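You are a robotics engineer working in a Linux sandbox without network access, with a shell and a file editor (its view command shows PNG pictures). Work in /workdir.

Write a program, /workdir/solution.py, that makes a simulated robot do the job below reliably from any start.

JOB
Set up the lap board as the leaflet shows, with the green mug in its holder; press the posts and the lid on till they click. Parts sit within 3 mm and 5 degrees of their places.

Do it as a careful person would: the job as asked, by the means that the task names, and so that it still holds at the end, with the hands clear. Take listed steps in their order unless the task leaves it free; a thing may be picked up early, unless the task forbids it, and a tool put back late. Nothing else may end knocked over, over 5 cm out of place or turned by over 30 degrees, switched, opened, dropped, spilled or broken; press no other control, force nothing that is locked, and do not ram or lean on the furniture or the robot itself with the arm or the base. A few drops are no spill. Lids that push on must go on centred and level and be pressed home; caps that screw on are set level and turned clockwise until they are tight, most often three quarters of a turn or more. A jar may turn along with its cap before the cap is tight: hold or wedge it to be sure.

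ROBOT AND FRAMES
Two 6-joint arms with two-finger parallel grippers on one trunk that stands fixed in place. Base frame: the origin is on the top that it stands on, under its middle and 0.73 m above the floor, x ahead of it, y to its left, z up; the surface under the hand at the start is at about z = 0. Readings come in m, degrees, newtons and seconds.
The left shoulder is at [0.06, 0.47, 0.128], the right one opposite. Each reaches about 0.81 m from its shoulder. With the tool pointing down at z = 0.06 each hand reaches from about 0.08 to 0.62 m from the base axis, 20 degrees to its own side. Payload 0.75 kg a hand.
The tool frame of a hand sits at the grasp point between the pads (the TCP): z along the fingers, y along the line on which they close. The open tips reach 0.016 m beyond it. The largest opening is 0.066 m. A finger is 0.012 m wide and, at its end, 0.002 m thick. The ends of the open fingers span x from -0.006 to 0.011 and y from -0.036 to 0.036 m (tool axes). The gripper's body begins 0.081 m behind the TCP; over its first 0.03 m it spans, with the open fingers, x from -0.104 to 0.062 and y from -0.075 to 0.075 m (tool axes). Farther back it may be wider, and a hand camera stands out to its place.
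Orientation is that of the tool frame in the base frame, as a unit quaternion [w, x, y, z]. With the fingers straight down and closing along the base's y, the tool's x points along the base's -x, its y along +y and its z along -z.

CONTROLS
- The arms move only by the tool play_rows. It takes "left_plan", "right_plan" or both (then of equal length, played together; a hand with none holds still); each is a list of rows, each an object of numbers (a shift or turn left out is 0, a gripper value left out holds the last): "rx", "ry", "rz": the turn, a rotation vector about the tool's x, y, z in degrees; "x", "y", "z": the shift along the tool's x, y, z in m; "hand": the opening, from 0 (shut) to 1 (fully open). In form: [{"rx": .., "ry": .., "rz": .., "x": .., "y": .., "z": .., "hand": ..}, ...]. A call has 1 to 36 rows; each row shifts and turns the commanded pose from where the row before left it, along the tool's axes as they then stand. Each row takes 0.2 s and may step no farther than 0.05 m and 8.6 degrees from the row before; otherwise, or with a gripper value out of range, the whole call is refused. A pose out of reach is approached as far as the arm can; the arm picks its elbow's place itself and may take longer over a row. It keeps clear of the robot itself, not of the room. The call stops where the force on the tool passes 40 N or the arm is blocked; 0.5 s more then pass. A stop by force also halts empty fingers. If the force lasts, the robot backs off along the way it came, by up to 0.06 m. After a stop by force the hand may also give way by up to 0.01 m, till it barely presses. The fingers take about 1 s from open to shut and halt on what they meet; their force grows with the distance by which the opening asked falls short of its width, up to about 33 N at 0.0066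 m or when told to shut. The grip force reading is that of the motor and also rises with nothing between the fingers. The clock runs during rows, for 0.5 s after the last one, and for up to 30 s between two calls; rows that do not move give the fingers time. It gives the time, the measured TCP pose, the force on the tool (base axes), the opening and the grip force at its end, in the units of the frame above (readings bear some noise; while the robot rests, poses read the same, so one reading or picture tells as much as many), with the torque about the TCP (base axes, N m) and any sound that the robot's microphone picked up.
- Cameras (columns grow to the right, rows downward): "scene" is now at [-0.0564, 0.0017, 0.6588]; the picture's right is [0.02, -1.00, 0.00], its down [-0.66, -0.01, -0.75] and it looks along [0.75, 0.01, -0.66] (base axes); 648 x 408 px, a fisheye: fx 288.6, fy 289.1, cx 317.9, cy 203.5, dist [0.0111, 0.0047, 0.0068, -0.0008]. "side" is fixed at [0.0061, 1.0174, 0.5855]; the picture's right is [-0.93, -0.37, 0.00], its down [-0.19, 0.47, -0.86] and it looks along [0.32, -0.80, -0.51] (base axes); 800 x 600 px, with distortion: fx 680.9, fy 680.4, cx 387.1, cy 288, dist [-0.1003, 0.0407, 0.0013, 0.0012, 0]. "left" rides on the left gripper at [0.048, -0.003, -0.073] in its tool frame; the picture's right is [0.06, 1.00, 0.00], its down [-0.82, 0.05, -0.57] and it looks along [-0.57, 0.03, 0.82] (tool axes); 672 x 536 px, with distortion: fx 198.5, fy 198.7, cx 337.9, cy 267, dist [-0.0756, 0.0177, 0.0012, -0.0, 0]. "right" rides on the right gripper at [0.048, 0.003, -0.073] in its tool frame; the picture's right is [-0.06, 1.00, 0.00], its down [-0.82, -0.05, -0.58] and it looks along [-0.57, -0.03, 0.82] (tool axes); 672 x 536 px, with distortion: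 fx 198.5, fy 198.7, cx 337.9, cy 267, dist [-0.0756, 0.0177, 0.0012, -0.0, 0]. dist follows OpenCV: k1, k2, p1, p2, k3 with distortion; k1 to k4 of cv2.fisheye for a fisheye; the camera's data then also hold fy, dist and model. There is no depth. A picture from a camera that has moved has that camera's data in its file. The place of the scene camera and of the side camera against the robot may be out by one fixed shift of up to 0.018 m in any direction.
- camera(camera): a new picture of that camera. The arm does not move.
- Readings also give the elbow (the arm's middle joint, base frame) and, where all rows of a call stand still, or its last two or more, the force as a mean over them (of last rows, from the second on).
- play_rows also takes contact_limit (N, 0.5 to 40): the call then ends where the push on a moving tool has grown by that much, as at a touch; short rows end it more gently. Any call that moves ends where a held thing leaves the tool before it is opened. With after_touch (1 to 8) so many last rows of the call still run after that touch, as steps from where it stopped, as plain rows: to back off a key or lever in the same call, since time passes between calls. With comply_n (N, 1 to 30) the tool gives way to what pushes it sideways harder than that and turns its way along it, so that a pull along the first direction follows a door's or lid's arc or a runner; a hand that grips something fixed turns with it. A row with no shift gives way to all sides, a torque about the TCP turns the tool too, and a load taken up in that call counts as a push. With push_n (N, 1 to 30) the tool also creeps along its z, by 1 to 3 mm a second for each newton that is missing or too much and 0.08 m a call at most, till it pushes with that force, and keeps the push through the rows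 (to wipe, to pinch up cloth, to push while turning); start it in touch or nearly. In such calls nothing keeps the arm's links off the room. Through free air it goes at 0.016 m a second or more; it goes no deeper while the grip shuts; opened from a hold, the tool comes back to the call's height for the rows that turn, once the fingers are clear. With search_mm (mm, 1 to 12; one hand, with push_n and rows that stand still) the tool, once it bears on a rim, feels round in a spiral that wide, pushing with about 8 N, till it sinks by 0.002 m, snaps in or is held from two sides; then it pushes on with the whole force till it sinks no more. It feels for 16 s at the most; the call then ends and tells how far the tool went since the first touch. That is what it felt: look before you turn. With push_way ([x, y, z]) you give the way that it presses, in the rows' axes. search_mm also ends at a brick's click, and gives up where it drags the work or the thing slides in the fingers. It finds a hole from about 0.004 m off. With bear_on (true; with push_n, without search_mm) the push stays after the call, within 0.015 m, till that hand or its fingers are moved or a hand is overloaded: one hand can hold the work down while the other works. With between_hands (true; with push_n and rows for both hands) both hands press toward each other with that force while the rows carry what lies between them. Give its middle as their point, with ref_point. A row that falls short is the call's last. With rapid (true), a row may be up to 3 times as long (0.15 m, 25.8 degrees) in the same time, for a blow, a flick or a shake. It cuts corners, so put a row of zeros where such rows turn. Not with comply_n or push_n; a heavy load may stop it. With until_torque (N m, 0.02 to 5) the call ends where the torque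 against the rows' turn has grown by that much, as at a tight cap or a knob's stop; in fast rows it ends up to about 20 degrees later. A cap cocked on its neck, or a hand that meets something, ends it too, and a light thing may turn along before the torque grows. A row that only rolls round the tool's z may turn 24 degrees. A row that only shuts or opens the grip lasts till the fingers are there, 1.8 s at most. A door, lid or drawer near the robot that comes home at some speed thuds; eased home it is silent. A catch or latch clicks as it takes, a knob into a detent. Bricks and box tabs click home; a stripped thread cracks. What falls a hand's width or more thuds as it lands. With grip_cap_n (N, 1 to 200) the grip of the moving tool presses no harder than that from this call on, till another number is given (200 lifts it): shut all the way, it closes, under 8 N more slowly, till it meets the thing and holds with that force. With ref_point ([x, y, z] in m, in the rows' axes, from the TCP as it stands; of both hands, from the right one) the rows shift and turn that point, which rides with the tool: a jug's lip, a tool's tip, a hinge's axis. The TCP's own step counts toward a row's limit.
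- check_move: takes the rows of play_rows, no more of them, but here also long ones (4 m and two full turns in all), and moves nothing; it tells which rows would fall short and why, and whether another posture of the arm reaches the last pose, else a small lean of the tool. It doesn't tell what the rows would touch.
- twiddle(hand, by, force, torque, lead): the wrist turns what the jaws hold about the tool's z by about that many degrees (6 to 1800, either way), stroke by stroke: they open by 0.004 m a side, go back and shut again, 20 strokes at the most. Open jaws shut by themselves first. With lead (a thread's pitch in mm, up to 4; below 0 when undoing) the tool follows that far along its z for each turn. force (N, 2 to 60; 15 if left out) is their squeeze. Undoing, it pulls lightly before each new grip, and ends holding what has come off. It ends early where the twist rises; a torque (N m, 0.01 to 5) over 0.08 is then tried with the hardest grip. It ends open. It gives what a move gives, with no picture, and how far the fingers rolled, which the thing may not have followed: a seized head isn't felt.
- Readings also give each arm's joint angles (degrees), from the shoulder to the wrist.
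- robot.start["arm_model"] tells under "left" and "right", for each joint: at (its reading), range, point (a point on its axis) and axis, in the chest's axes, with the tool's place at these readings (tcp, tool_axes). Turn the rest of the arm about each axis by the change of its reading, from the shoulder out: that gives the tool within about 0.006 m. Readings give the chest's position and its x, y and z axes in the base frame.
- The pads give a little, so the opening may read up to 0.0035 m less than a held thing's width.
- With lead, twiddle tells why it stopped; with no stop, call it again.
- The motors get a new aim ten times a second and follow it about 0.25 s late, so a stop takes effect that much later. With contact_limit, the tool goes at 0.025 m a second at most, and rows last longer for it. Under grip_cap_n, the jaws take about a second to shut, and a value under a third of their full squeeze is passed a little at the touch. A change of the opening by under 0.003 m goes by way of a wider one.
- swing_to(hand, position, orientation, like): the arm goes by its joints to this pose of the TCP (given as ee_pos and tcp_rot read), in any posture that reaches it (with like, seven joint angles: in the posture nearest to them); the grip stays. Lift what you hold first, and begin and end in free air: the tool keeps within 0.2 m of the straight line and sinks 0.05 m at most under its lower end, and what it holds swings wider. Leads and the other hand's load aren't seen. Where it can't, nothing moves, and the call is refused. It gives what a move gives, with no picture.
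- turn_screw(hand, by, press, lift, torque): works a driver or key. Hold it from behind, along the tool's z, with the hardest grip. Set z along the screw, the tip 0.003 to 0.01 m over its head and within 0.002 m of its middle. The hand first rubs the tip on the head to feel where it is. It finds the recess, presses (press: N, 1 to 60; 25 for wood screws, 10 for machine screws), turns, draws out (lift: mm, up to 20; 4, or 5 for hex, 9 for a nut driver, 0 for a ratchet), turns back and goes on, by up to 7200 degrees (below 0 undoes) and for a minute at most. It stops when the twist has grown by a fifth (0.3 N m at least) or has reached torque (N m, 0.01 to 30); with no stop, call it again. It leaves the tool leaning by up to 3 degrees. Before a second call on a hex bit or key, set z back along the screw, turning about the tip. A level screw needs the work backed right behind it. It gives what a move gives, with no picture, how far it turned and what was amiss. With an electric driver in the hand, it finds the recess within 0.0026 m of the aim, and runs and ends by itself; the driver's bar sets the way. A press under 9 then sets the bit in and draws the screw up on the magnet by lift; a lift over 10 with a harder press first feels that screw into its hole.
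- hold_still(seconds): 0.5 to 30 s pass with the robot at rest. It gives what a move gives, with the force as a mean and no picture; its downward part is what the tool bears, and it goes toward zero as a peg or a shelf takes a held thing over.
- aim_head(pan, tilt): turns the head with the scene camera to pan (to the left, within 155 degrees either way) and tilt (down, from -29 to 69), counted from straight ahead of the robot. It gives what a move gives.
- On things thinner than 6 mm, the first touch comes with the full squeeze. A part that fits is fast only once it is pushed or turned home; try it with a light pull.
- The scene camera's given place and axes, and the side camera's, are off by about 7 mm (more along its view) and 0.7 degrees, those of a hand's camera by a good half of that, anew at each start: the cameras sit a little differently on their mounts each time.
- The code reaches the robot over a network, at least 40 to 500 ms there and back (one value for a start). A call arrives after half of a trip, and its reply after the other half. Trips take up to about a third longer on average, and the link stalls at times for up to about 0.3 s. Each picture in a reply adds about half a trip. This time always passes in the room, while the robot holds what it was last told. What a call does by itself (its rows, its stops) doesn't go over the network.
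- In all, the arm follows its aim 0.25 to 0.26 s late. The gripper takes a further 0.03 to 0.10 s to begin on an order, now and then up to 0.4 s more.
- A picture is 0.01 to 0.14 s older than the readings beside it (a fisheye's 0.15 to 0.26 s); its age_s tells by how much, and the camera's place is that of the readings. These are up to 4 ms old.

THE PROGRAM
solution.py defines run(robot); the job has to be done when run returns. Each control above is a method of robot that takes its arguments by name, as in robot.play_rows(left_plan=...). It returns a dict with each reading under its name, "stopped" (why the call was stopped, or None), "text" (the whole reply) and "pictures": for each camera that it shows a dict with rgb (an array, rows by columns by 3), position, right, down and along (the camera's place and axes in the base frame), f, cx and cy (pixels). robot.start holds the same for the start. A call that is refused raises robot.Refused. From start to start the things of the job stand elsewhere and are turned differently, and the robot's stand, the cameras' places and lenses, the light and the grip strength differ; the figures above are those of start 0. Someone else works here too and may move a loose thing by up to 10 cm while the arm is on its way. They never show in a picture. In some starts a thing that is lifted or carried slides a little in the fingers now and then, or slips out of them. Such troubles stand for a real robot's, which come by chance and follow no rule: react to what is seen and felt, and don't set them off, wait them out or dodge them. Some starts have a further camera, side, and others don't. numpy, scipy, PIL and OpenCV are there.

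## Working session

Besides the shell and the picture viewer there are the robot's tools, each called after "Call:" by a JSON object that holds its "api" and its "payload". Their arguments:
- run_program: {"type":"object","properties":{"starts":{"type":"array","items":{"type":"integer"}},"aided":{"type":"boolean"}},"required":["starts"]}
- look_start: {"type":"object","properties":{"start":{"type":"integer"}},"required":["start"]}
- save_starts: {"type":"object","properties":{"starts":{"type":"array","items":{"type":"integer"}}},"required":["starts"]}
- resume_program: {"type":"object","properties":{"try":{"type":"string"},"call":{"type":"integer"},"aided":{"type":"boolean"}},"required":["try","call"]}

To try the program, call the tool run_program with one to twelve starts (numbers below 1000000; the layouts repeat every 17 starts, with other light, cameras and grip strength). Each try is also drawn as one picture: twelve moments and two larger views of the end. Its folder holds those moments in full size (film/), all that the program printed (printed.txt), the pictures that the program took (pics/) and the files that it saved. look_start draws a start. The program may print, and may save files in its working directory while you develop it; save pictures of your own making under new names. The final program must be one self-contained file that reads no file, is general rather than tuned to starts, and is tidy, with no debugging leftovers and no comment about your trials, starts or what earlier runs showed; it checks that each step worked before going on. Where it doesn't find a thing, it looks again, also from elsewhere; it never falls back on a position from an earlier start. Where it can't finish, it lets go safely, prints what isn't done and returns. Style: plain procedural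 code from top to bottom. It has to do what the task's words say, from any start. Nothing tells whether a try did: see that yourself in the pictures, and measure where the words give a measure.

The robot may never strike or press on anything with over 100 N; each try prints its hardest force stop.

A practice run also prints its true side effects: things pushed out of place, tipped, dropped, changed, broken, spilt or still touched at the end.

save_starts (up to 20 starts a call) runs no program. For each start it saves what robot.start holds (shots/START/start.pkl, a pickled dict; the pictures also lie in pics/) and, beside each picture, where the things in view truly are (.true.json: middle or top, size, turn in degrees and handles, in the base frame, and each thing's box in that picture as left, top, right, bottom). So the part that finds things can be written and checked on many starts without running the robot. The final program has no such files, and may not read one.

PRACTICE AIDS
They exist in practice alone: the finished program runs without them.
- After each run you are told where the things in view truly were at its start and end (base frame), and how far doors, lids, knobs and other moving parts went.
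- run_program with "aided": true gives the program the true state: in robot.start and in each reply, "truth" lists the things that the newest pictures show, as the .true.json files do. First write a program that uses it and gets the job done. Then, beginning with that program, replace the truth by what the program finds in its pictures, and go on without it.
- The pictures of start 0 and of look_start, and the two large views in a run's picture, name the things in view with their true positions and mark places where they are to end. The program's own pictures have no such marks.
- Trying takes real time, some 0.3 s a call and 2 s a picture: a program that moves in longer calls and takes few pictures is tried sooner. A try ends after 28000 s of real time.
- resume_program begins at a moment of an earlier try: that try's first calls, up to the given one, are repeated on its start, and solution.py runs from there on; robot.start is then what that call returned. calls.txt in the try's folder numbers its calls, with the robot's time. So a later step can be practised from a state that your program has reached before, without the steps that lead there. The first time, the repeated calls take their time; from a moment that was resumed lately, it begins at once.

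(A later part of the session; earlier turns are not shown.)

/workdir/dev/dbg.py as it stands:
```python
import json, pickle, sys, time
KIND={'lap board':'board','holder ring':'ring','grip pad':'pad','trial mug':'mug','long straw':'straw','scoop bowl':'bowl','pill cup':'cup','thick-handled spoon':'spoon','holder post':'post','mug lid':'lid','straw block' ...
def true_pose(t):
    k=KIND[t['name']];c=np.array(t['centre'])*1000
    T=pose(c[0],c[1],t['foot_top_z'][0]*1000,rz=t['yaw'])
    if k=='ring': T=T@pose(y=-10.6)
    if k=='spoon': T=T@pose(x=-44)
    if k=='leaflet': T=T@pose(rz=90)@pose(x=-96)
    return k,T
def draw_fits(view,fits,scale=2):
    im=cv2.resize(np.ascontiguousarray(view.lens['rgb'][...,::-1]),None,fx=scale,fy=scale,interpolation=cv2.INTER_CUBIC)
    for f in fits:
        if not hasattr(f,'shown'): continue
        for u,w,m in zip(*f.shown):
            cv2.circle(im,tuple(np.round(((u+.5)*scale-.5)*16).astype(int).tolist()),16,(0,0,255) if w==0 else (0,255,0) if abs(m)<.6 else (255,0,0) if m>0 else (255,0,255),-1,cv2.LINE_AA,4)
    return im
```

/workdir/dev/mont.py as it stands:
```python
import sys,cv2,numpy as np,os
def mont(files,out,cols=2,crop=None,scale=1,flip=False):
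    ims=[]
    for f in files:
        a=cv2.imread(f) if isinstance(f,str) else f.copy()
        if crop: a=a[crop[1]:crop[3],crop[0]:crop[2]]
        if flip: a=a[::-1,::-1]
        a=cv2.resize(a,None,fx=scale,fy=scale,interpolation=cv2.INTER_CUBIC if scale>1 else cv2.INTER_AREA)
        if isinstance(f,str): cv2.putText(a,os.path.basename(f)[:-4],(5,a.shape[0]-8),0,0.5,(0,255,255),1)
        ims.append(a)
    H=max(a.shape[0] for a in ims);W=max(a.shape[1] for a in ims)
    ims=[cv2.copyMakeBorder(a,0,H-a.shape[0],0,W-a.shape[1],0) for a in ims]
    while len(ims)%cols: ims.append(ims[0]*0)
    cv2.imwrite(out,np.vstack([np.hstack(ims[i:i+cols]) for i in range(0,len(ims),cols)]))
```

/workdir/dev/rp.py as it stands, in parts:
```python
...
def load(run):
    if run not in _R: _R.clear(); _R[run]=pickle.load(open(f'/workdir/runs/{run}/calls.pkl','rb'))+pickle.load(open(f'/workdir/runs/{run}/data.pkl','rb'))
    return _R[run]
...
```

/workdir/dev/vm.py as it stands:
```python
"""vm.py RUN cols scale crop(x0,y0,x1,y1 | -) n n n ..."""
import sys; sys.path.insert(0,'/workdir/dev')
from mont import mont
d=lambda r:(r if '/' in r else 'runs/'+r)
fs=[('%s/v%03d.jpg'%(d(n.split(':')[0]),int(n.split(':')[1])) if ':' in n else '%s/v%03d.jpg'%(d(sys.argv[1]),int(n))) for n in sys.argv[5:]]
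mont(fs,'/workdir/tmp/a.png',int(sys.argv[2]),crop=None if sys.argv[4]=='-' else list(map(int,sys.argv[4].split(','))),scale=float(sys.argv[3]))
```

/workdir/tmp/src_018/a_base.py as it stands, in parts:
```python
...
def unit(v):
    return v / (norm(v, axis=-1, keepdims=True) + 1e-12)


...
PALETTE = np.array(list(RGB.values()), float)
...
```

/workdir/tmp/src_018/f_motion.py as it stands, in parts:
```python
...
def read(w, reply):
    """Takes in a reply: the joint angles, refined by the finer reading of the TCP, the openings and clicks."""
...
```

View /workdir/runs/019_start123/film.png

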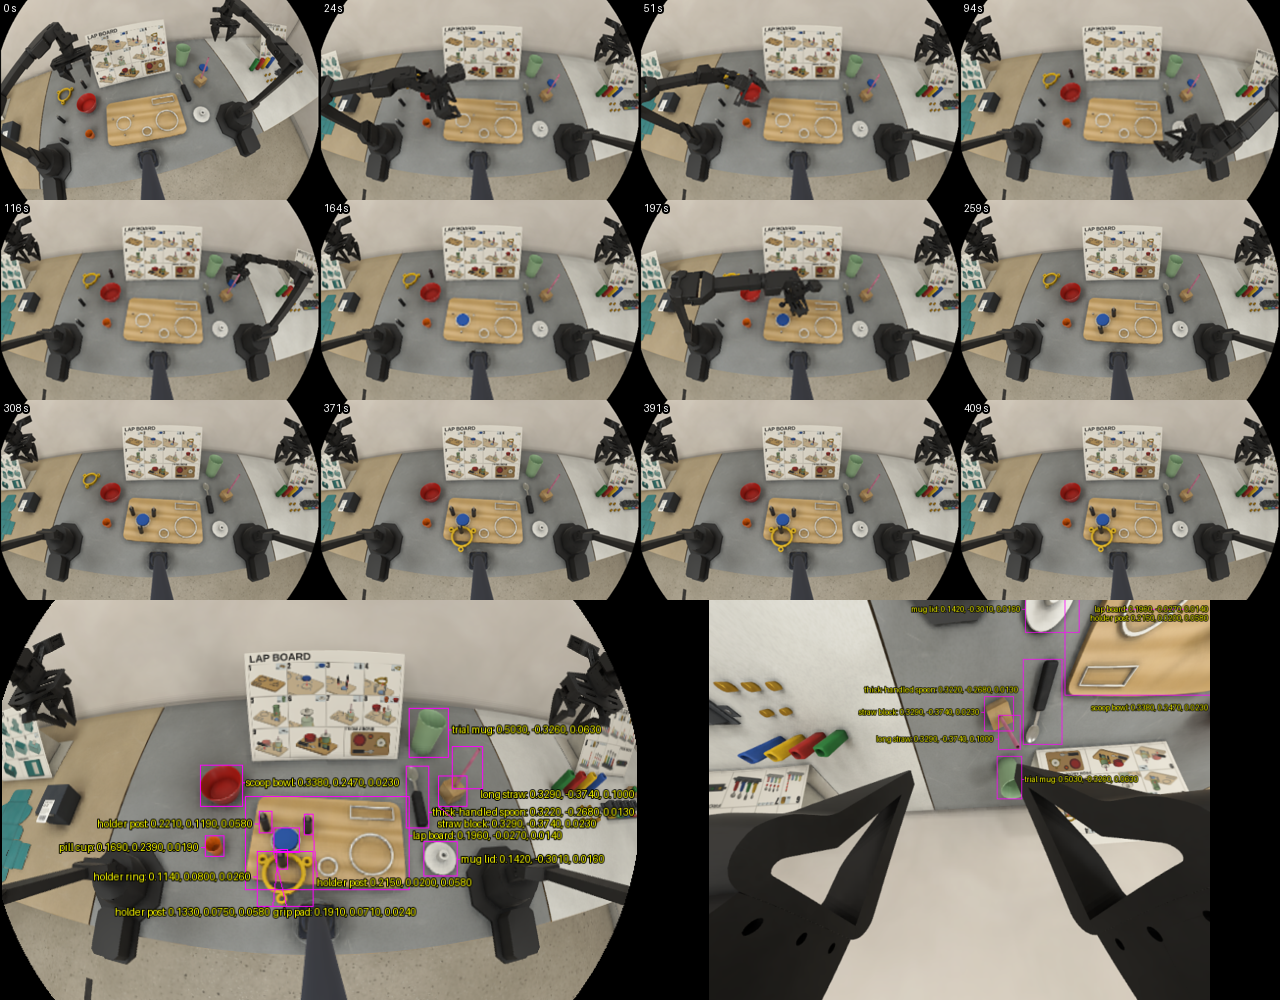

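```bash
cd /workdir && awk -F'[][ ]' '$2>=198 && $2<=216' runs/019_start123/log.txt | grep -v "fit \(leaflet\|block\|bowl\|mug\|cup\|straw\|lid\|spoon\)" | cut -c1-180 | head -50; cat dev/rp.py; sed -n 1,40p dev/an.py
```

```text
[198 320]    fingers (0,) -> 7.6 32.9
[198 320] IS_FAST left
[199 323]     move l 8 at [433.6 449.   55.9] miss [-1.4 -0.3 -0.5] [-0.07  0.13 -0.08  0.03  0.45 -0.03] F [-0.6  1.1 -2.2] open 7.6
[201 324] LOOK left v201
[201 324]   fit ring share 0.99 n 178 moved [ 0.1  0.5 -0.   0.2  0.2  0.2] ERR [ 0.7 -3.8 -0.7] yaw 0.4 tilt 0.6/0 z [0.049, 0.066]
[201 324]   fit ring share 0.99 n 179 moved [ 0.1  0.5 -0.1  0.1  0.2  0.3] ERR [ 0.7 -3.8 -0.7] yaw 0.4 tilt 0.6/0 z [0.049, 0.066]
[201 324] PLACE left board
[202 331] TEXT play_rows stopped in row 25 (left hand): the held thing left the tool; the commanded pose is now the measured one heard: thud|stopped in row 25 (left hand): the held
[202 331] TROUBLE place stopped in row 25 (left hand): the held thing left the tool; the commanded pose is now the measured one
[202 331] CLEAR_HAND left
[204 334]    fingers (21,) -> 21.1 0.0
[205 335]     move l 5 at [228.5  65.  245.9] miss [-0.6  0.5  3.9] [ 0.01 -0.64  0.2  -0.13 -0.3  -0.  ] F [-1.9  5.  -2.1] open 21.1
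[205 335] PARK left
[207 340]     move l 15 at [264.  475.  359.9] miss [-0.7  1.2  1.4] [ 0.43 -0.12 -0.19 -0.1   0.12  0.44] F [1.5 0.3 2.1] open 21.1
[207 340] CLEAR_HAND right
[208 342] PARK right
[208 342] PARK left
[208 342] PARK right
[208 342] SURVEY
[210 343] LOOK scene v210
[210 343]   fit board share 0.87 n 254 moved [ 0.3  0.  -0.3  0.   0.   0. ] ERR [ 0.  -4.3  0.7] yaw 0.4 tilt 0.0/0 z [0.0, 0.028]
[210 343]   fit ring share 0.01 n 145 moved [-0.   2.1 -0.  -0.  -0.   0.9] ERR [ 65.4 -10.1  58. ] yaw -0.7 tilt 0.0/0 z [0.018, 0.034]
[210 343]   search ring (False,) share 1.00 [114.  71.   0.   0.   0.  89.] n 51 ERR [-10.9  -8.5 -18. ] yaw 0.8 tilt 0.0/0 z [0.018, 0.034] 0.5s
[210 343]   fit pad share 1.00 n 15 moved [-0.7  0.  -0.1  0.  -0.  -0.1] ERR [-0.4 -3.6 -0.6] yaw 0.0 tilt 0.0/0 z [0.018, 0.029]
[210 343]   fit post share 1.00 n 31 moved [ 1.5  0.8 -0.1 -0.  -0.   0.1] ERR [ 2.  -3.5 -0.6] yaw 0.0 tilt 0.0/0 z [0.018, 0.097]
[210 343]   fit post share 0.93 n 28 moved [ 0.8  0.4 -0.1  0.   0.   0.3] ERR [ 0.9 -3.8 -0.6] yaw 0.0 tilt 0.0/0 z [0.018, 0.097]
[210 343]   fit post share 1.00 n 31 moved [ 1.3  0.1 -0.1  0.  -0.  -0.1] ERR [ 1.6 -3.8 -0.6] yaw 0.0 tilt 0.0/0 z [0.018, 0.097]
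[210 343] RELAY ring
[210 343] PICK left ring
[210 343] APPROACH left ring
[211 346]    fingers (30,) -> 29.8 0.0
[211 346] TROUBLE approach the left arm cannot get at the ring
[211 346] TROUBLE pick the left arm cannot get at the ring
[211 346] CLEAR_HAND left
[212 348] PARK left
[212 348] CLEAR_HAND right
[213 349] PARK right
[213 349] PARK left
[213 349] PARK right
[213 349] SURVEY
[215 351] LOOK scene v215
[215 351]   fit board share 0.88 n 250 moved [ 0.3  0.  -0.3  0.   0.   0. ] ERR [ 0.  -4.3  0.7] yaw 0.4 tilt 0.0/0 z [0.0, 0.028]
[215 351]   fit ring share 1.00 n 51 moved [-0.1 -0.1 -0.1  0.  -0.  -0.2] ERR [-11.   -8.6 -18.1] yaw 0.7 tilt 0.0/0 z [0.018, 0.034]
[215 351]   fit pad share 1.00 n 14 moved [-0.7  0.1 -0.1  0.  -0.  -0.2] ERR [-0.4 -3.6 -0.6] yaw 0.0 tilt 0.0/0 z [0.018, 0.029]
[215 351]   fit post share 1.00 n 31 moved [ 1.5  0.8 -0.1 -0.  -0.   0.2] ERR [ 2.  -3.5 -0.6] yaw 0.0 tilt 0.0/0 z [0.018, 0.097]
[215 351]   fit post share 0.89 n 28 moved [ 0.8  0.3 -0.1  0.   0.   0.3] ERR [ 0.9 -3.9 -0.6] yaw 0.0 tilt 0.0/0 z [0.018, 0.097]
[215 351]   fit post share 0.99 n 31 moved [ 1.3  0.1 -0.1  0.  -0.  -0.1] ERR [ 1.6 -3.8 -0.6] yaw 0.0 tilt 0.0/0 z [0.018, 0.097]
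[215 351] RELAY ring
[215 351] PICK left ring
[215 351] APPROACH left ring
"""Helpers to rebuild the views of a run: exec this file."""
import sys,pickle,glob; sys.path.insert(0,'/workdir/dev')
for f in sorted(glob.glob('/workdir/src/*.py')): exec(compile(open(f).read(),f,'exec'))
exec(open('/workdir/dev/dbg.py').read())
np.set_printoptions(suppress=True, linewidth=220, precision=2)
_R={}
def load(run):
    if run not in _R: _R.clear(); _R[run]=pickle.load(open(f'/workdir/runs/{run}/calls.pkl','rb'))+pickle.load(open(f'/workdir/runs/{run}/data.pkl','rb'))
    return _R[run]
def rebuild(run,n):
    start,calls,moves,views=load(run); v=next(v for v in views if v['n']==n)
    w=Record(things=[Record(name=k,kind=KINDS[k],T=T,on=None,goal=NOWHERE,missed=NOWHERE) for k,T in v['things']],arms=[Record(**{'stand':pose(),'failures':[],**a}) for a in v['arms']])
    arm=next((a for a in w.arms if a.name==v['arm']),None)
    for a in w.arms:
        if a.held: a.held=min([t for t in w.things if t.name==a.held],key=lambda t:norm(t.T[:3,3]-tool(a)[:3,3]))
    p=dict(calls[n-1][2]['pictures'][v['arm'] or 'scene']); p['rgb']=cv2.imdecode(p['rgb'],1)
    balls=[np.concatenate(e) for e in zip(*[arm_balls(o,joints(o),o.opening) for o in w.arms if o is not arm])]
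    view=make_view(p,v['T'],balls,arm)
    return w,arm,view,v
# anomalies per run: repeated picks/seats, troubles, weak held fits, high forces
import re,sys,glob,numpy as np,collections,subprocess
for d in sorted(sum([glob.glob(f'/workdir/runs/{p}*') for p in sys.argv[1:]],[])):
    L=open(d+'/log.txt').read().splitlines(); C=collections.Counter(); cur=''; notes=[]; F=(0,'0',''); long=[]
    for l in L:
        n=(re.match(r'\[(\d+)',l) or ['0','0'])[1]
        m=re.search(r'\] PICK (\w+) (\w+)',l)
        if m: cur=m[2]; C['pick',cur]+=1
        if '] SEAT' in l: C['seat',cur]+=1
        if ' plan ' in l: C['plan',cur]+=1
        for k in('RELAY','HUNT','IS_FAST','LET_GO','REFUSED','Traceback','thud','INJECTED'):
            if k in l: notes.append('%s@%s'%(k,n))
        m=re.search(r'TROUBLE (\w+) (.*)',l)
        if m and (not notes or m[2][:40] not in notes[-1]): notes.append('[%s]@%s'%(m[2][:60],n))
        m=re.search(r' move .* F \[(.*?)\]',l)
        if m: F=max(F,(round(float(np.linalg.norm(np.array(m[1].split(),float)))),n,cur))
        m=re.search(r'settle (\d+)',l)
        if m and int(m[1])>=9: notes.append('settle%s@%s'%(m[1],n))
    ex=['%s %s x%d'%(*k,v) for k,v in C.items() if v>(3 if k[1]=='post' else 1)]
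    print(subprocess.run(['python','/workdir/dev/score.py',d.split('/')[-1]],capture_output=True,text=True).stdout.strip().split(' spoon [')[0],'F',F); 
    if ex or notes: print('      ',', '.join(ex),*notes)
```

```bash
cd /workdir && sed -i "s/'HUNT','IS_FAST',/'HUNT',/" dev/an.py; awk -F'[][ ]' '$2>=63 && $2<=70' runs/019_start140/log.txt | cut -c1-180 | head -30; grep -n "TROUBLE" runs/019_start140/log.txt | cut -c1-150; grep "fit board" runs/019_start140/log.txt | awk '$6<0.72' | cut -c1-170
```

```text
[63 146]    fingers (0,) -> 56.3 32.6
[63 146] IS_FAST right
[64 148]     move r 8 at [ 431.1 -458.5   59.4] miss [-0.5 -0.6 -0.9] [ 0.    0.01  0.19 -0.17 -0.19 -0.05] F [-0.7 -0.3 -1.9] open 56.3
[66 150] LOOK right v066
[66 150]   fit pad share 0.99 n 176 moved [ 0.   0.8  0.   0.1  1.2 -0. ] ERR [ 0.5 -4.3 -0. ] yaw 0.0 tilt 1.1/0 z [0.049, 0.061]
[66 150]   fit pad share 0.99 n 175 moved [-0.   0.8  0.1  0.1  1.1  0. ] ERR [ 0.5 -4.3 -0.1] yaw 0.0 tilt 1.0/0 z [0.049, 0.061]
[66 150] PLACE right board
[67 159]     move r 33 at [193.5  67.7  59.5] miss [2.6 0.1 6.1] [-0.26 -0.58 -0.1   0.01  0.11 -0.4 ] F [1.6 4.7 0.5] open 56.3
[69 160] LOOK right v069
[69 160]   fit pad share 0.99 n 163 moved [ 0.1 -0.   0.   0.  -0.3  0. ] ERR [ 1.5 -3.   0.5] yaw 0.0 tilt 0.9/2 z [0.047, 0.06]
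[69 160]   fit pad share 0.99 n 164 moved [-0.  -0.   0.4  0.  -0.5 -0. ] ERR [ 1.5 -2.8  0.1] yaw 0.0 tilt 1.1/2 z [0.047, 0.06]
[69 160]   fit board share 0.28 n 159 moved [ 0.4 -0.3  0.3 -0.  -0.   0.5] ERR [ 1.9 -3.   1.3] yaw 0.9 tilt 0.0/0 z [0.0, 0.028]
[69 160] TROUBLE place the board is not where it was
[69 160] CLEAR_HAND left
[70 163] PARK left
[70 163] CLEAR_HAND right
168:[69 160] TROUBLE place the board is not where it was
243:[104 222] TROUBLE place the board is not where it was
327:[145 293] TROUBLE place the board is not where it was
432:[200 385] TROUBLE inspect the board is not where it was
[69 160]   fit board share 0.28 n 159 moved [ 0.4 -0.3  0.3 -0.  -0.   0.5] ERR [ 1.9 -3.   1.3] yaw 0.9 tilt 0.0/0 z [0.0, 0.028]
[104 222]   fit board share 0.26 n 206 moved [ 0.6  0.8  1.5 -0.2  0.   0. ] ERR [ 0.7 -3.1  2.8] yaw 0.5 tilt 0.2/0 z [0.0, 0.028]
[127 263]   fit board share 0.61 n 122 moved [-0.2 -0.3 -1.6  0.   0.1  0.1] ERR [-0.2 -4.2 -0.6] yaw 0.5 tilt 0.1/0 z [0.0, 0.028]
[139 285]   fit board share 0.46 n 213 moved [ 0.7  0.8  2.1 -0.1  0.   0.1] ERR [ 0.9 -3.1  3.3] yaw 0.5 tilt 0.1/0 z [0.0, 0.028]
[145 293]   fit board share 0.28 n 206 moved [ 0.6  0.6  1.9 -0.1  0.1 -0.1] ERR [ 0.5 -3.4  3.1] yaw 0.3 tilt 0.2/0 z [0.0, 0.028]
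[181 358]   fit board share 0.46 n 271 moved [ 0.6  0.7  2.6 -0.1  0.2 -0. ] ERR [ 0.6 -3.1  3.8] yaw 0.4 tilt 0.2/0 z [0.0, 0.028]
[185 363]   fit board share 0.41 n 253 moved [ 0.7  0.6  2.6 -0.1  0.2  0. ] ERR [ 0.8 -3.2  3.8] yaw 0.4 tilt 0.2/0 z [0.0, 0.028]
[196 378]   fit board share 0.58 n 220 moved [ 0.8  0.7  2.6 -0.1  0.2  0.1] ERR [ 0.9 -3.   3.7] yaw 0.5 tilt 0.2/0 z [0.0, 0.028]
[200 385]   fit board share 0.38 n 313 moved [ 0.7  0.5  2.5 -0.1  0.2  0. ] ERR [ 0.8 -3.3  3.7] yaw 0.4 tilt 0.2/0 z [0.0, 0.028]
[612 1098]   fit board share 0.54 n 140 moved [ 0.3 -0.1 -0.4  0.1  0.1  0.1] ERR [ 0.2 -3.5  1. ] yaw 0.5 tilt 0.2/0 z [0.0, 0.028]
[618 1106]   fit board share 0.59 n 186 moved [ 0.2  0.1 -0.7  0.2  0.   0.1] ERR [ 0.2 -3.3  0.8] yaw 0.4 tilt 0.2/0 z [0.0, 0.028]
```

```bash
cd /workdir && awk -F'[][ ]' '$2>=50 && $2<=92' runs/019_start135/log.txt | grep -v "fit \(leaflet\|block\|bowl\|mug\|cup\|straw\|lid\|spoon\|post\|ring\|board\)\|search" | cut -c1-180 | head -64
```

```text
[51 98] LOOK scene v051
[51 98] PICK right pad
[51 98] APPROACH right pad
[52 101]    fingers (66,) -> 66.0 0.1
[52 101]    plan right pad cost 2.4 tilt 0 [-0.  0. 10.]
[53 107]     move r 24 at [ 238.  -437.    59.9] miss [ 1.3  0.5 -0.1] [ 0.42  0.61 -0.4  -0.33  0.11  0.72] F [ 0.7 -0.9  0.8] open 66.0
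[55 108] LOOK right v055
[55 108]   fit pad share 0.00 n 169 moved [0. 0. 0. 0. 0. 0.] ERR [48.7 45.5 -0.5] yaw 0.0 tilt 0.0/0 z [0.0, 0.011]
[55 108]   fit pad share 1.00 n 94 moved [-0.   0.   0.5  0.  -0.   0.3] ERR [-6.3  0.8  0. ] yaw 0.0 tilt 0.1/0 z [0.0, 0.011]
[55 108]    plan right pad cost 6.2 tilt -15 [ 0.  0. 10.]
[56 116]     move r 31 at [ 181.6 -482.1   59.2] miss [-0.1  0.1 -0.8] [-0.16  0.33  0.01  0.12 -0.09 -0.48] F [0.7 0.8 0.9] open 66.0
[58 117] LOOK right v058
[58 117]   fit pad share 1.00 n 119 moved [ 1.2  0.1 -0.9  0.   0.  -0.4] ERR [-5.1  0.9 -1.4] yaw 0.0 tilt 0.0/0 z [0.0, 0.011]
[58 117]   fit pad share 1.00 n 120 moved [ 0.   0.  -0.9  0.   0.   0.1] ERR [-5.1  0.9 -1.4] yaw 0.0 tilt 0.0/0 z [0.0, 0.011]
[59 119]     move r 4 at [ 182.6 -482.5   22.5] miss [-0.4 -0.5 -0.5] [-0.24  0.28 -0.03  0.01 -0.   -0.47] F [0.9 0.7 1.2] open 66.0
[59 119]    settle 0 miss [-0.4 -0.5 -0.5] [0.2 0.2 0.2] bias [ 0.02  0.25  0.08 -0.   -0.01 -0.06]
[60 120]     move r 3 at [ 183.4 -482.6    9.9] miss [ 0.4 -0.6 -0.1] [-0.22  0.3  -0.19 -0.    0.07 -0.29] F [ 0.7 -0.4  1.2] open 66.0
[62 121] LOOK right v062
[62 121]   fit pad share 1.00 n 138 moved [ 0.4  0.1  0.1 -0.  -0.   0.4] ERR [-4.7  1.  -0.4] yaw 0.0 tilt 0.0/0 z [0.0, 0.011]
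[62 121]    settle 0 miss [-0.5 -0.5 -0.6] [0.1 0.2 0.1] bias [-0.06  0.35  0.01 -0.01  0.02 -0.16]
[63 123]    fingers (0,) -> 56.0 32.9
[63 123] IS_FAST right
[64 126]     move r 8 at [ 183.5 -481.5   60.7] miss [0.9 1.  1.6] [ 0.06 -0.61 -0.05  0.27  0.08  0.15] F [ 1.3  0.  -1.8] open 56.1
[66 127] LOOK right v066
[66 127]   fit pad share 0.71 n 135 moved [-1.7 -0.8  0.2  0.1  0.8  0. ] ERR [-3.4 -0.1  1.4] yaw 0.0 tilt 0.3/50 z [0.024, 0.087]
[66 127]   fit pad share 0.71 n 143 moved [-4.5 -0.5  0.5  1.7  5.8  0.4] ERR [-1.2 -0.3 -0.5] yaw 0.0 tilt 5.6/50 z [0.024, 0.087]
[66 127]   fit pad share 0.83 n 144 moved [-6.   0.8 -3.6  5.7  8.7  1.1] ERR [-0.4  0.2 -0.5] yaw 0.0 tilt 9.9/50 z [0.024, 0.087]
[66 127]   fit pad share 0.99 n 157 moved [  3.4  -1.1   0.3  -3.  -38.6  -2.8] ERR [-4.   0.2 -0.1] yaw 0.0 tilt 51.2/50 z [0.024, 0.087]
[66 127]   fit pad share 0.86 n 142 moved [-5.4  0.8 -3.9  5.8 -2.2  0.5] ERR [-0.3  0.2 -0.3] yaw 0.0 tilt 10.9/50 z [0.024, 0.087]
[66 127]   fit pad share 0.99 n 158 moved [  2.5  -1.   -0.2  -2.6 -22.7  -3.1] ERR [-4.   0.3 -0.1] yaw 0.0 tilt 51.3/50 z [0.024, 0.087]
[66 127]   fit pad share 0.86 n 142 moved [ -4.4   0.9  -3.8   6.  -17.8  -0.4] ERR [-0.2  0.2 -0.2] yaw 0.0 tilt 11.3/50 z [0.024, 0.087]
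[66 127]   fit pad share 0.83 n 143 moved [ -4.5   1.7 -11.7   5.7   9.6   1.1] ERR [-0.3  0.2 -0.5] yaw 0.0 tilt 10.6/50 z [0.024, 0.087]
[66 127]   fit pad share 0.84 n 142 moved [ -3.7   2.3 -19.5   5.5   9.2   0.9] ERR [-0.3  0.1 -0.6] yaw 0.0 tilt 10.2/50 z [0.024, 0.087]
[66 127] PLACE right board
[66 127] TROUBLE place the pad does not go into its place
[66 127] CLEAR_HAND left
[67 129] PARK left
[67 129] CLEAR_HAND right
[68 131] IS_FAST right
[69 132]     move r 5 at [ 183.6 -482.2  125.3] miss [-0.  -0.5 -1.2] [-0.06 -0.08  0.25 -0.11 -0.35  0.  ] F [-0.1  0.1 -2.6] open 56.1
[69 132] TROUBLE clear_hand there is no place to set the pad down
[69 132] CLEAR_HAND right
[70 134] IS_FAST right
[71 136]     move r 5 at [ 183.3 -482.1  191.5] miss [-0.1 -0.1  0. ] [ 0.04 -0.12  0.04 -0.07 -0.05  0.47] F [ 0.6 -0.5 -1.9] open 56.1
[71 136] TROUBLE clear_hand there is no place to set the pad down
[71 136] LET_GO right
[72 144] TEXT play_rows stopped in row 15 (right hand): the force on the tool changed by as much as was asked; the commanded pose now lies on the row's line, as far along as the to
[73 145]    fingers (68.1,) -> 66.2 0.2
[74 146]     move r 6 at [ 193.8 -483.5  110.7] miss [-2.3  0.6  0.3] [-0.01 -0.19  0.14  0.1   0.45 -0.27] F [-0.3  1.4 -3. ] open 66.2
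[74 146] PARK left
[74 146] PARK right
[75 149]     move r 8 at [ 258.5 -471.4  361.3] miss [-2.9 -0.9 -0.2] [-0.26 -0.42  0.28  0.01  0.25 -0.03] F [-0.9 -0.6 -1.7] open 66.2
[75 149] SURVEY
[77 150] LOOK scene v077
[77 150]   fit pad share 0.00 n 17 moved [0. 0. 0. 0. 0. 0.] ERR [ 90.7 361.2  17.5] yaw 0.0 tilt 0.0/0 z [0.0, 0.011]
[77 150] PICK right pad
[77 150] APPROACH right pad
[78 152]    fingers (66,) -> 66.2 0.2
[78 152]    plan right pad cost 5.3 tilt 20 [ 0.  0. 10.]
[80 159]     move r 25 at [ 209.2 -485.2   60.9] miss [0.6 0.2 0.9] [ 0.31 -0.12 -0.16 -0.12  0.14  0.12] F [0.  0.2 1.3] open 66.2
[82 160] LOOK right v082
[82 160]   fit pad share 1.00 n 173 moved [ 1.9  1.8  0.8 -0.1 -0.1  0. ] ERR [-5.4  1.4  0.3] yaw 0.0 tilt 0.1/0 z [0.0, 0.011]
[82 160]   fit pad share 1.00 n 173 moved [-0.   0.   0.7 -0.1 -0.1 -0.2] ERR [-5.5  1.4  0.2] yaw 0.0 tilt 0.1/0 z [0.0, 0.011]
[83 162]     move r 5 at [ 211.3 -484.4   21.9] miss [ 0.8 -0.9 -1.1] [ 0.03  0.52 -0.2  -0.2  -0.17 -0.18] F [0.3 0.  1.7] open 66.2
```

```bash
cd /workdir && python dev/vm.py 019_start140 2 0.55 - 69 104 200 612
```

```text
(no output)
```

View /workdir/tmp/a.png

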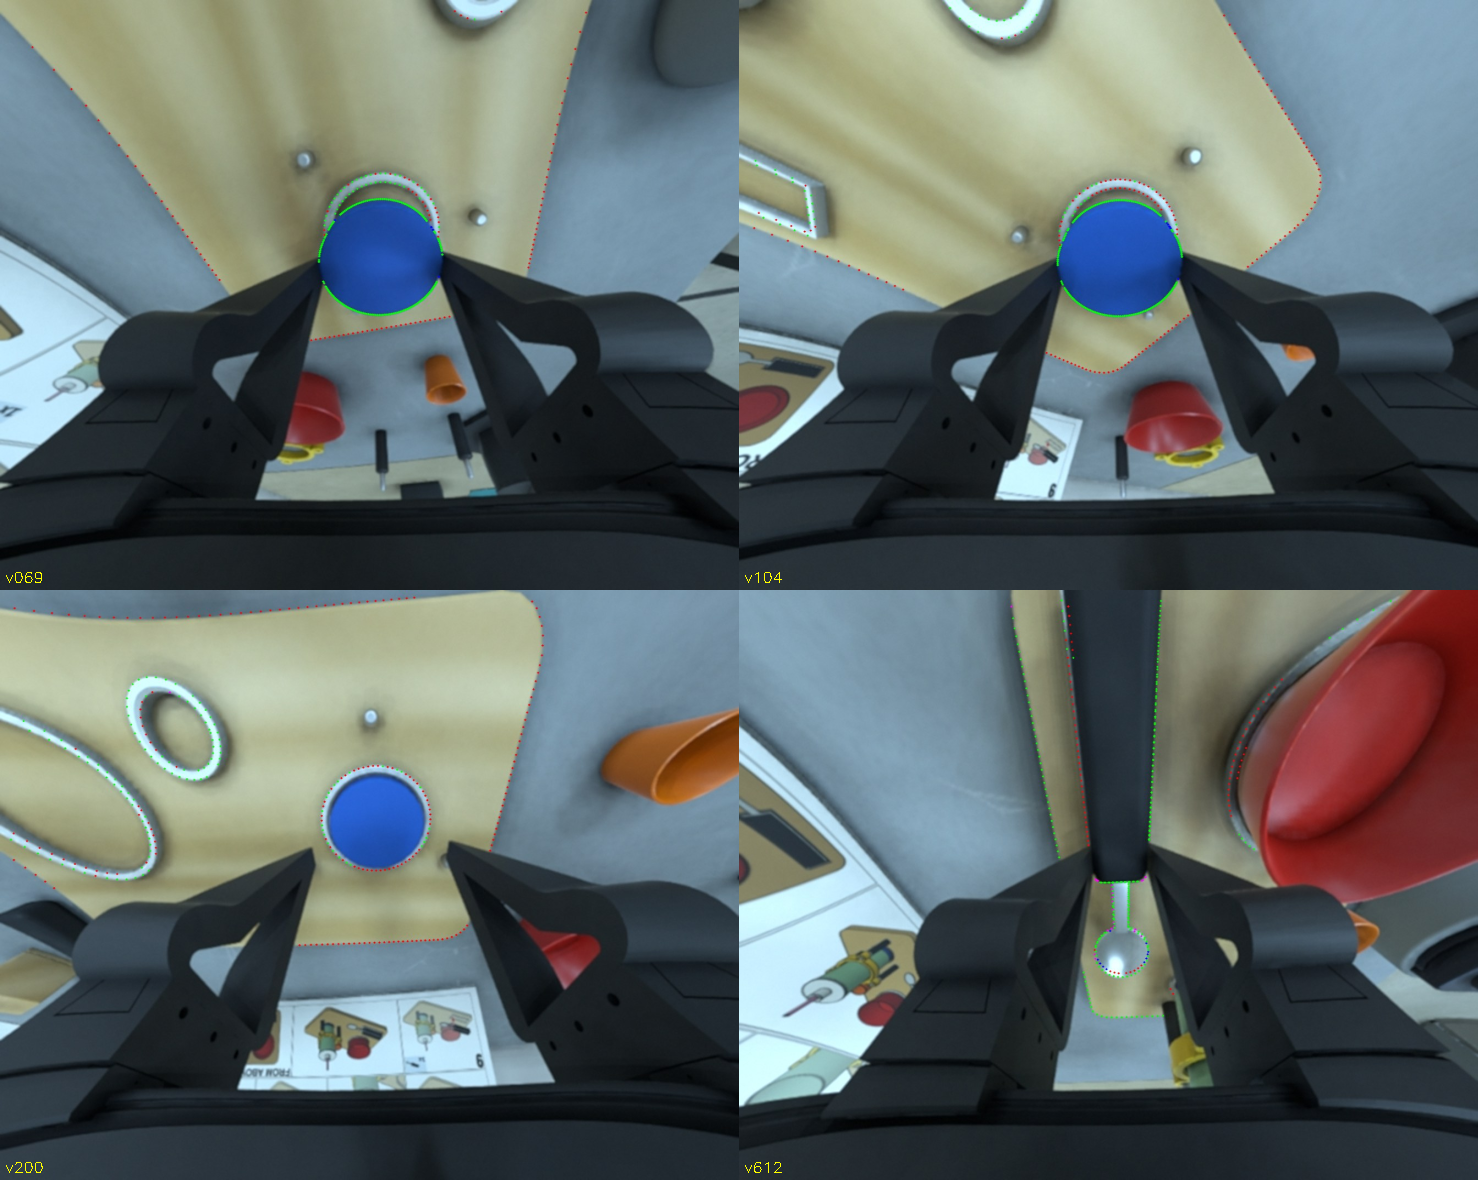

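```bash
cd /workdir && export OMP_NUM_THREADS=1 OPENBLAS_NUM_THREADS=1; cat > tmp/wb1.py <<'E'
exec(open('dev/rp.py').read())
import os
def old_cast(image):
    greys = image[::4, ::4].reshape(-1, 3).astype(np.float32)
    greys = np.vstack([greys[(greys.min(1) > 60) & (greys.max(1) < 245)], PALETTE[:1]])
    cast = unit(PALETTE[0])
    for tolerance in (0.14, 0.07, 0.04):
        off = norm(unit(greys) - cast, axis=1)
        chosen = greys[off <= max(tolerance, off.min())]
        cast = unit(np.median(unit(chosen), 0))
    return cast,np.percentile(chosen.mean(1), 35)
out={}
seen=set()
for d in sorted(glob.glob('runs/01[0-9]_*'),reverse=True):
    run=d.split('/')[-1]; st=run.split('start')[1]
    if st in seen or not os.path.exists(d+'/calls.pkl'): continue
    try: start,calls=pickle.load(open(d+'/calls.pkl','rb'))
    except Exception as e: continue
    seen.add(st); pics=[]
    for i,c in enumerate(calls):
        for cam,p in (c[2].get('pictures') or {}).items() if isinstance(c[2],dict) else []:
            im=cv2.imdecode(p['rgb'],1); pics.append((i+1,cam,im[::4,::4].copy()))
    out[run]=pics
pickle.dump(out,open('tmp/small_pics.pkl','wb'))
print(len(out),sum(map(len,out.values())))
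E
time python tmp/wb1.py; ls -la tmp/small_pics.pkl; ls shots | wc -l; df -h /workdir | tail -1
```

```text
61 6057
-rw-r--r-- 1 agent agent 392470451 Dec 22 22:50 tmp/small_pics.pkl
17
/dev/vda        252G   11G   71G  14% /
real	0m53.946s
user	0m51.594s
sys	0m2.200s
```

```bash
cd /workdir && export OMP_NUM_THREADS=1 OPENBLAS_NUM_THREADS=1; cat > tmp/wb2.py <<'E'
import pickle,numpy as np
from numpy.linalg import norm
np.set_printoptions(suppress=True,precision=2,linewidth=200)
unit=lambda v:v/(norm(v,axis=-1,keepdims=True)+1e-12)
D=pickle.load(open('tmp/small_pics.pkl','rb'))
def old_cast(im):
    greys = im.reshape(-1, 3).astype(np.float32)
    greys = np.vstack([greys[(greys.min(1) > 60) & (greys.max(1) < 245)], [[130]*3]])
    cast = unit(np.ones(3))
    for tolerance in (0.14, 0.07, 0.04):
        off = norm(unit(greys) - cast, axis=1)
        chosen = greys[off <= max(tolerance, off.min())]
        cast = unit(np.median(unit(chosen), 0))
    return cast
ch=lambda c:np.log(c[...,[0,2]]/c[...,1:2])
def body(im):
    g=im[im.shape[0]*2//3:].reshape(-1,3).astype(float); g=g[(g.max(1)<80)&(g.min(1)>18)]
    return g.mean(0)
rows=[]
for run,pics in D.items():
    for cam in('scene','left','right'):
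        ims=[im for n,c,im in pics if c==cam]
        if len(ims)<5: continue
        C=ch(np.array([old_cast(im) for im in ims])); m=np.median(C,0); dev=norm(C-m,axis=1)
        B=ch(np.array([body(im) for im in ims])) if cam!='scene' else C
        rows.append((run,cam,m,np.percentile(dev,[50,90,100]),int((dev>.12).sum()),len(ims),np.median(B,0)-m,norm(B-np.median(B,0),axis=1).max()))
pickle.dump(rows,open('tmp/wb_rows.pkl','wb'))
for r in sorted(rows,key=lambda r:-r[3][2])[:16]: print(*r[:-1],round(r[-1],2))
for cam in('scene','left','right'):
    M=np.array([r[2] for r in rows if r[1]==cam]); print(cam,'cast mean',M.mean(0),'sd',M.std(0),'min',M.min(0),'max',M.max(0))
    M=np.array([r[6] for r in rows if r[1]==cam]); print('   body-cast mean',M.mean(0),'sd',M.std(0),'min',M.min(0),'max',M.max(0))
E
time python tmp/wb2.py
```

```text
019_start140 right [-0.22  0.11] [0.   0.34 0.36] 8 58 [-0.01  0.  ] 0.04
017_start117 left [ 0.03 -0.07] [0.01 0.03 0.06] 0 37 [ 0.05 -0.06] 0.09
018_start127 left [-0.02  0.03] [0.01 0.05 0.06] 0 38 [ 0.04 -0.03] 0.03
012_start37 left [-0.04  0.02] [0.01 0.03 0.05] 0 54 [ 0.03 -0.02] 0.04
017_start122 left [-0.   -0.01] [0.   0.02 0.05] 0 42 [ 0.05 -0.04] 0.04
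018_start129 right [-0.03 -0.02] [0.01 0.04 0.05] 0 40 [ 0.04 -0.03] 0.05
019_start142 left [-0.01  0.02] [0.01 0.05 0.05] 0 39 [ 0.06 -0.05] 0.06
017_start122 right [-0.04  0.02] [0.01 0.04 0.05] 0 38 [ 0.05 -0.04] 0.09
019_start143 left [-0.01 -0.  ] [0.01 0.05 0.05] 0 39 [ 0.04 -0.03] 0.08
019_start141 right [-0.03 -0.01] [0.01 0.04 0.05] 0 38 [ 0.03 -0.03] 0.11
019_start135 left [ 0.03 -0.01] [0.01 0.04 0.05] 0 37 [ 0.06 -0.05] 0.08
018_start132 left [ 0.05 -0.03] [0.01 0.04 0.05] 0 38 [ 0.07 -0.06] 0.09
018_start128 right [ 0.03 -0.04] [0.01 0.03 0.05] 0 45 [ 0.06 -0.05] 0.07
018_start127 right [-0.02  0.04] [0.01 0.04 0.05] 0 49 [ 0.03 -0.01] 0.06
014_start44 left [ 0.01 -0.03] [0.   0.02 0.05] 0 31 [ 0.05 -0.04] 0.03
018_start128 left [-0.03 -0.03] [0.01 0.04 0.05] 0 37 [ 0.03 -0.03] 0.04
scene cast mean [ 0.03 -0.07] sd [0.04 0.04] min [-0.09 -0.14] max [0.15 0.01]
   body-cast mean [0. 0.] sd [0. 0.] min [0. 0.] max [0. 0.]
left cast mean [ 0.02 -0.05] sd [0.04 0.04] min [-0.06 -0.14] max [0.17 0.03]
   body-cast mean [ 0.05 -0.04] sd [0.01 0.01] min [ 0.03 -0.07] max [ 0.08 -0.02]
right cast mean [ 0.01 -0.04] sd [0.05 0.05] min [-0.22 -0.14] max [0.09 0.11]
   body-cast mean [ 0.04 -0.03] sd [0.01 0.01] min [-0.01 -0.05] max [0.06 0.  ]
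real	0m38.144s
user	0m37.860s
sys	0m0.207s
```

```bash
cd /workdir && export OMP_NUM_THREADS=1 OPENBLAS_NUM_THREADS=1; cat > tmp/wb3.py <<'E'
import pickle,numpy as np
from numpy.linalg import norm
np.set_printoptions(suppress=True,precision=3,linewidth=200)
unit=lambda v:v/(norm(v,axis=-1,keepdims=True)+1e-12)
D=pickle.load(open('tmp/small_pics.pkl','rb'))
ref={(r[0],r[1]):r[2] for r in pickle.load(open('tmp/wb_rows.pkl','rb'))}
def est(im,mode):
    px = np.vstack([im.reshape(-1, 3).astype(np.float32),[[130]*3,[36]*3]])
    greys = px[(px.min(1) > 60) & (px.max(1) < 245)]
    if mode==0: cast = unit(np.ones(3))
    if mode==1: cast = unit(np.median(unit(px[(px.min(1)>15)&(px.max(1)<70)]),0))
    if mode==2: cast = unit(np.median(unit(px[(px.min(1)>15)]),0))
    for tolerance in (0.14, 0.07, 0.04) if mode==0 else (0.07,0.05,0.04):
        off = norm(unit(greys) - cast, axis=1)
        chosen = greys[off <= max(tolerance, off.min())]
        cast = unit(np.median(unit(chosen), 0))
    return cast
ch=lambda c:np.log(c[...,[0,2]]/c[...,1:2])
rng=np.random.default_rng(0); R={}
for run,pics in D.items():
    for n,cam,im in pics[::3] if '140' not in run else pics:
        if (run,cam) not in ref: continue
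        g=rng.uniform(-.25,.25,2); im2=np.clip(im*np.exp([g[0],0,g[1]]),0,255)
        for mode in(0,1,2):
            R.setdefault((mode,cam=='scene','plain'),[]).append((norm(ch(est(im,mode))-ref[run,cam]),run,n))
            if '140' not in run: R.setdefault((mode,cam=='scene','cast'),[]).append((norm(ch(est(im2,mode))-g-ref[run,cam]),run,n))
for k,v in sorted(R.items()):
    e=np.array([x[0] for x in v]); print(k,len(e),np.percentile(e,[50,90,99,100]),(e>.1).sum(),max(v)[1:])
E
time python tmp/wb3.py
```

```text
(0, False, 'cast') 1768 [0.007 0.036 0.395 0.611] 108 ('014_start43', 45)
(0, False, 'plain') 1875 [0.007 0.027 0.048 0.363] 8 ('019_start140', 104)
(0, True, 'cast') 229 [0.003 0.016 0.272 0.516] 8 ('018_start125', 372)
(0, True, 'plain') 247 [0.001 0.004 0.006 0.008] 0 ('011_start29', 9)
(1, False, 'cast') 1768 [0.007 0.026 0.048 0.327] 5 ('014_start40', 236)
(1, False, 'plain') 1875 [0.007 0.026 0.047 0.364] 4 ('017_start115', 141)
(1, True, 'cast') 229 [0.003 0.01  0.031 0.044] 0 ('017_start103', 339)
(1, True, 'plain') 247 [0.002 0.005 0.008 0.01 ] 0 ('011_start29', 9)
(2, False, 'cast') 1768 [0.007 0.025 0.048 0.387] 7 ('017_start112', 356)
(2, False, 'plain') 1875 [0.007 0.026 0.048 0.392] 8 ('017_start112', 356)
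(2, True, 'cast') 229 [0.003 0.01  0.031 0.043] 0 ('017_start103', 339)
(2, True, 'plain') 247 [0.001 0.005 0.008 0.009] 0 ('011_start29', 9)
real	1m29.259s
user	1m25.115s
sys	0m3.408s
```

```bash
cd /workdir && export OMP_NUM_THREADS=1 OPENBLAS_NUM_THREADS=1; python - <<'E'
s=open('tmp/wb3.py').read()
a=s.index('def est'); b=s.index('ch=lambda')
s=s[:a]+'''def est(im,mode):
    px = np.vstack([im.reshape(-1, 3).astype(np.float32),[[130]*3,[36]*3]])
    greys = px[(px.min(1) > 60) & (px.max(1) < 245)]
    cast = unit(np.median(unit(px[(px.min(1)>15)&(px.max(1)<60)]),0))
    for tolerance in [(0.14, 0.07, 0.04),(0.1,0.04),(0.12,0.07,0.04)][mode]:
        off = norm(unit(greys) - cast, axis=1)
        chosen = greys[off <= max(tolerance, off.min())]
        cast = unit(np.median(unit(chosen), 0))
    return cast
'''+s[b:]
s=s.replace("max(v)[1:])","[x[1:] for x in sorted(v)[::-1][:4] if x[0]>.1])")
open('tmp/wb4.py','w').write(s)
E
time python tmp/wb4.py;  python dev/vm.py 017_start115 1 0.4 - 141
```

```text
(0, False, 'cast') 1768 [0.007 0.027 0.069 0.387] 16 [('012_start36', 101), ('018_start124', 83), ('010_start19', 80), ('017_start121', 107)]
(0, False, 'plain') 1875 [0.007 0.027 0.05  0.388] 9 [('018_start124', 83), ('016_start111', 381), ('019_start141', 86), ('010_start3', 380)]
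(0, True, 'cast') 229 [0.003 0.009 0.03  0.038] 0 []
(0, True, 'plain') 247 [0.001 0.004 0.006 0.008] 0 []
(1, False, 'cast') 1768 [0.007 0.027 0.049 0.307] 2 [('014_start40', 236), ('016_start109', 86)]
(1, False, 'plain') 1875 [0.007 0.027 0.047 0.304] 1 [('014_start40', 236)]
(1, True, 'cast') 229 [0.003 0.009 0.03  0.032] 0 []
(1, True, 'plain') 247 [0.001 0.004 0.006 0.007] 0 []
(2, False, 'cast') 1768 [0.007 0.026 0.048 0.372] 5 [('018_start124', 83), ('019_start141', 86), ('014_start40', 236), ('016_start109', 86)]
(2, False, 'plain') 1875 [0.007 0.026 0.046 0.385] 2 [('018_start124', 83), ('014_start40', 236)]
(2, True, 'cast') 229 [0.003 0.009 0.03  0.038] 0 []
(2, True, 'plain') 247 [0.001 0.004 0.007 0.008] 0 []
real	1m34.278s
user	1m31.600s
sys	0m2.407s
```

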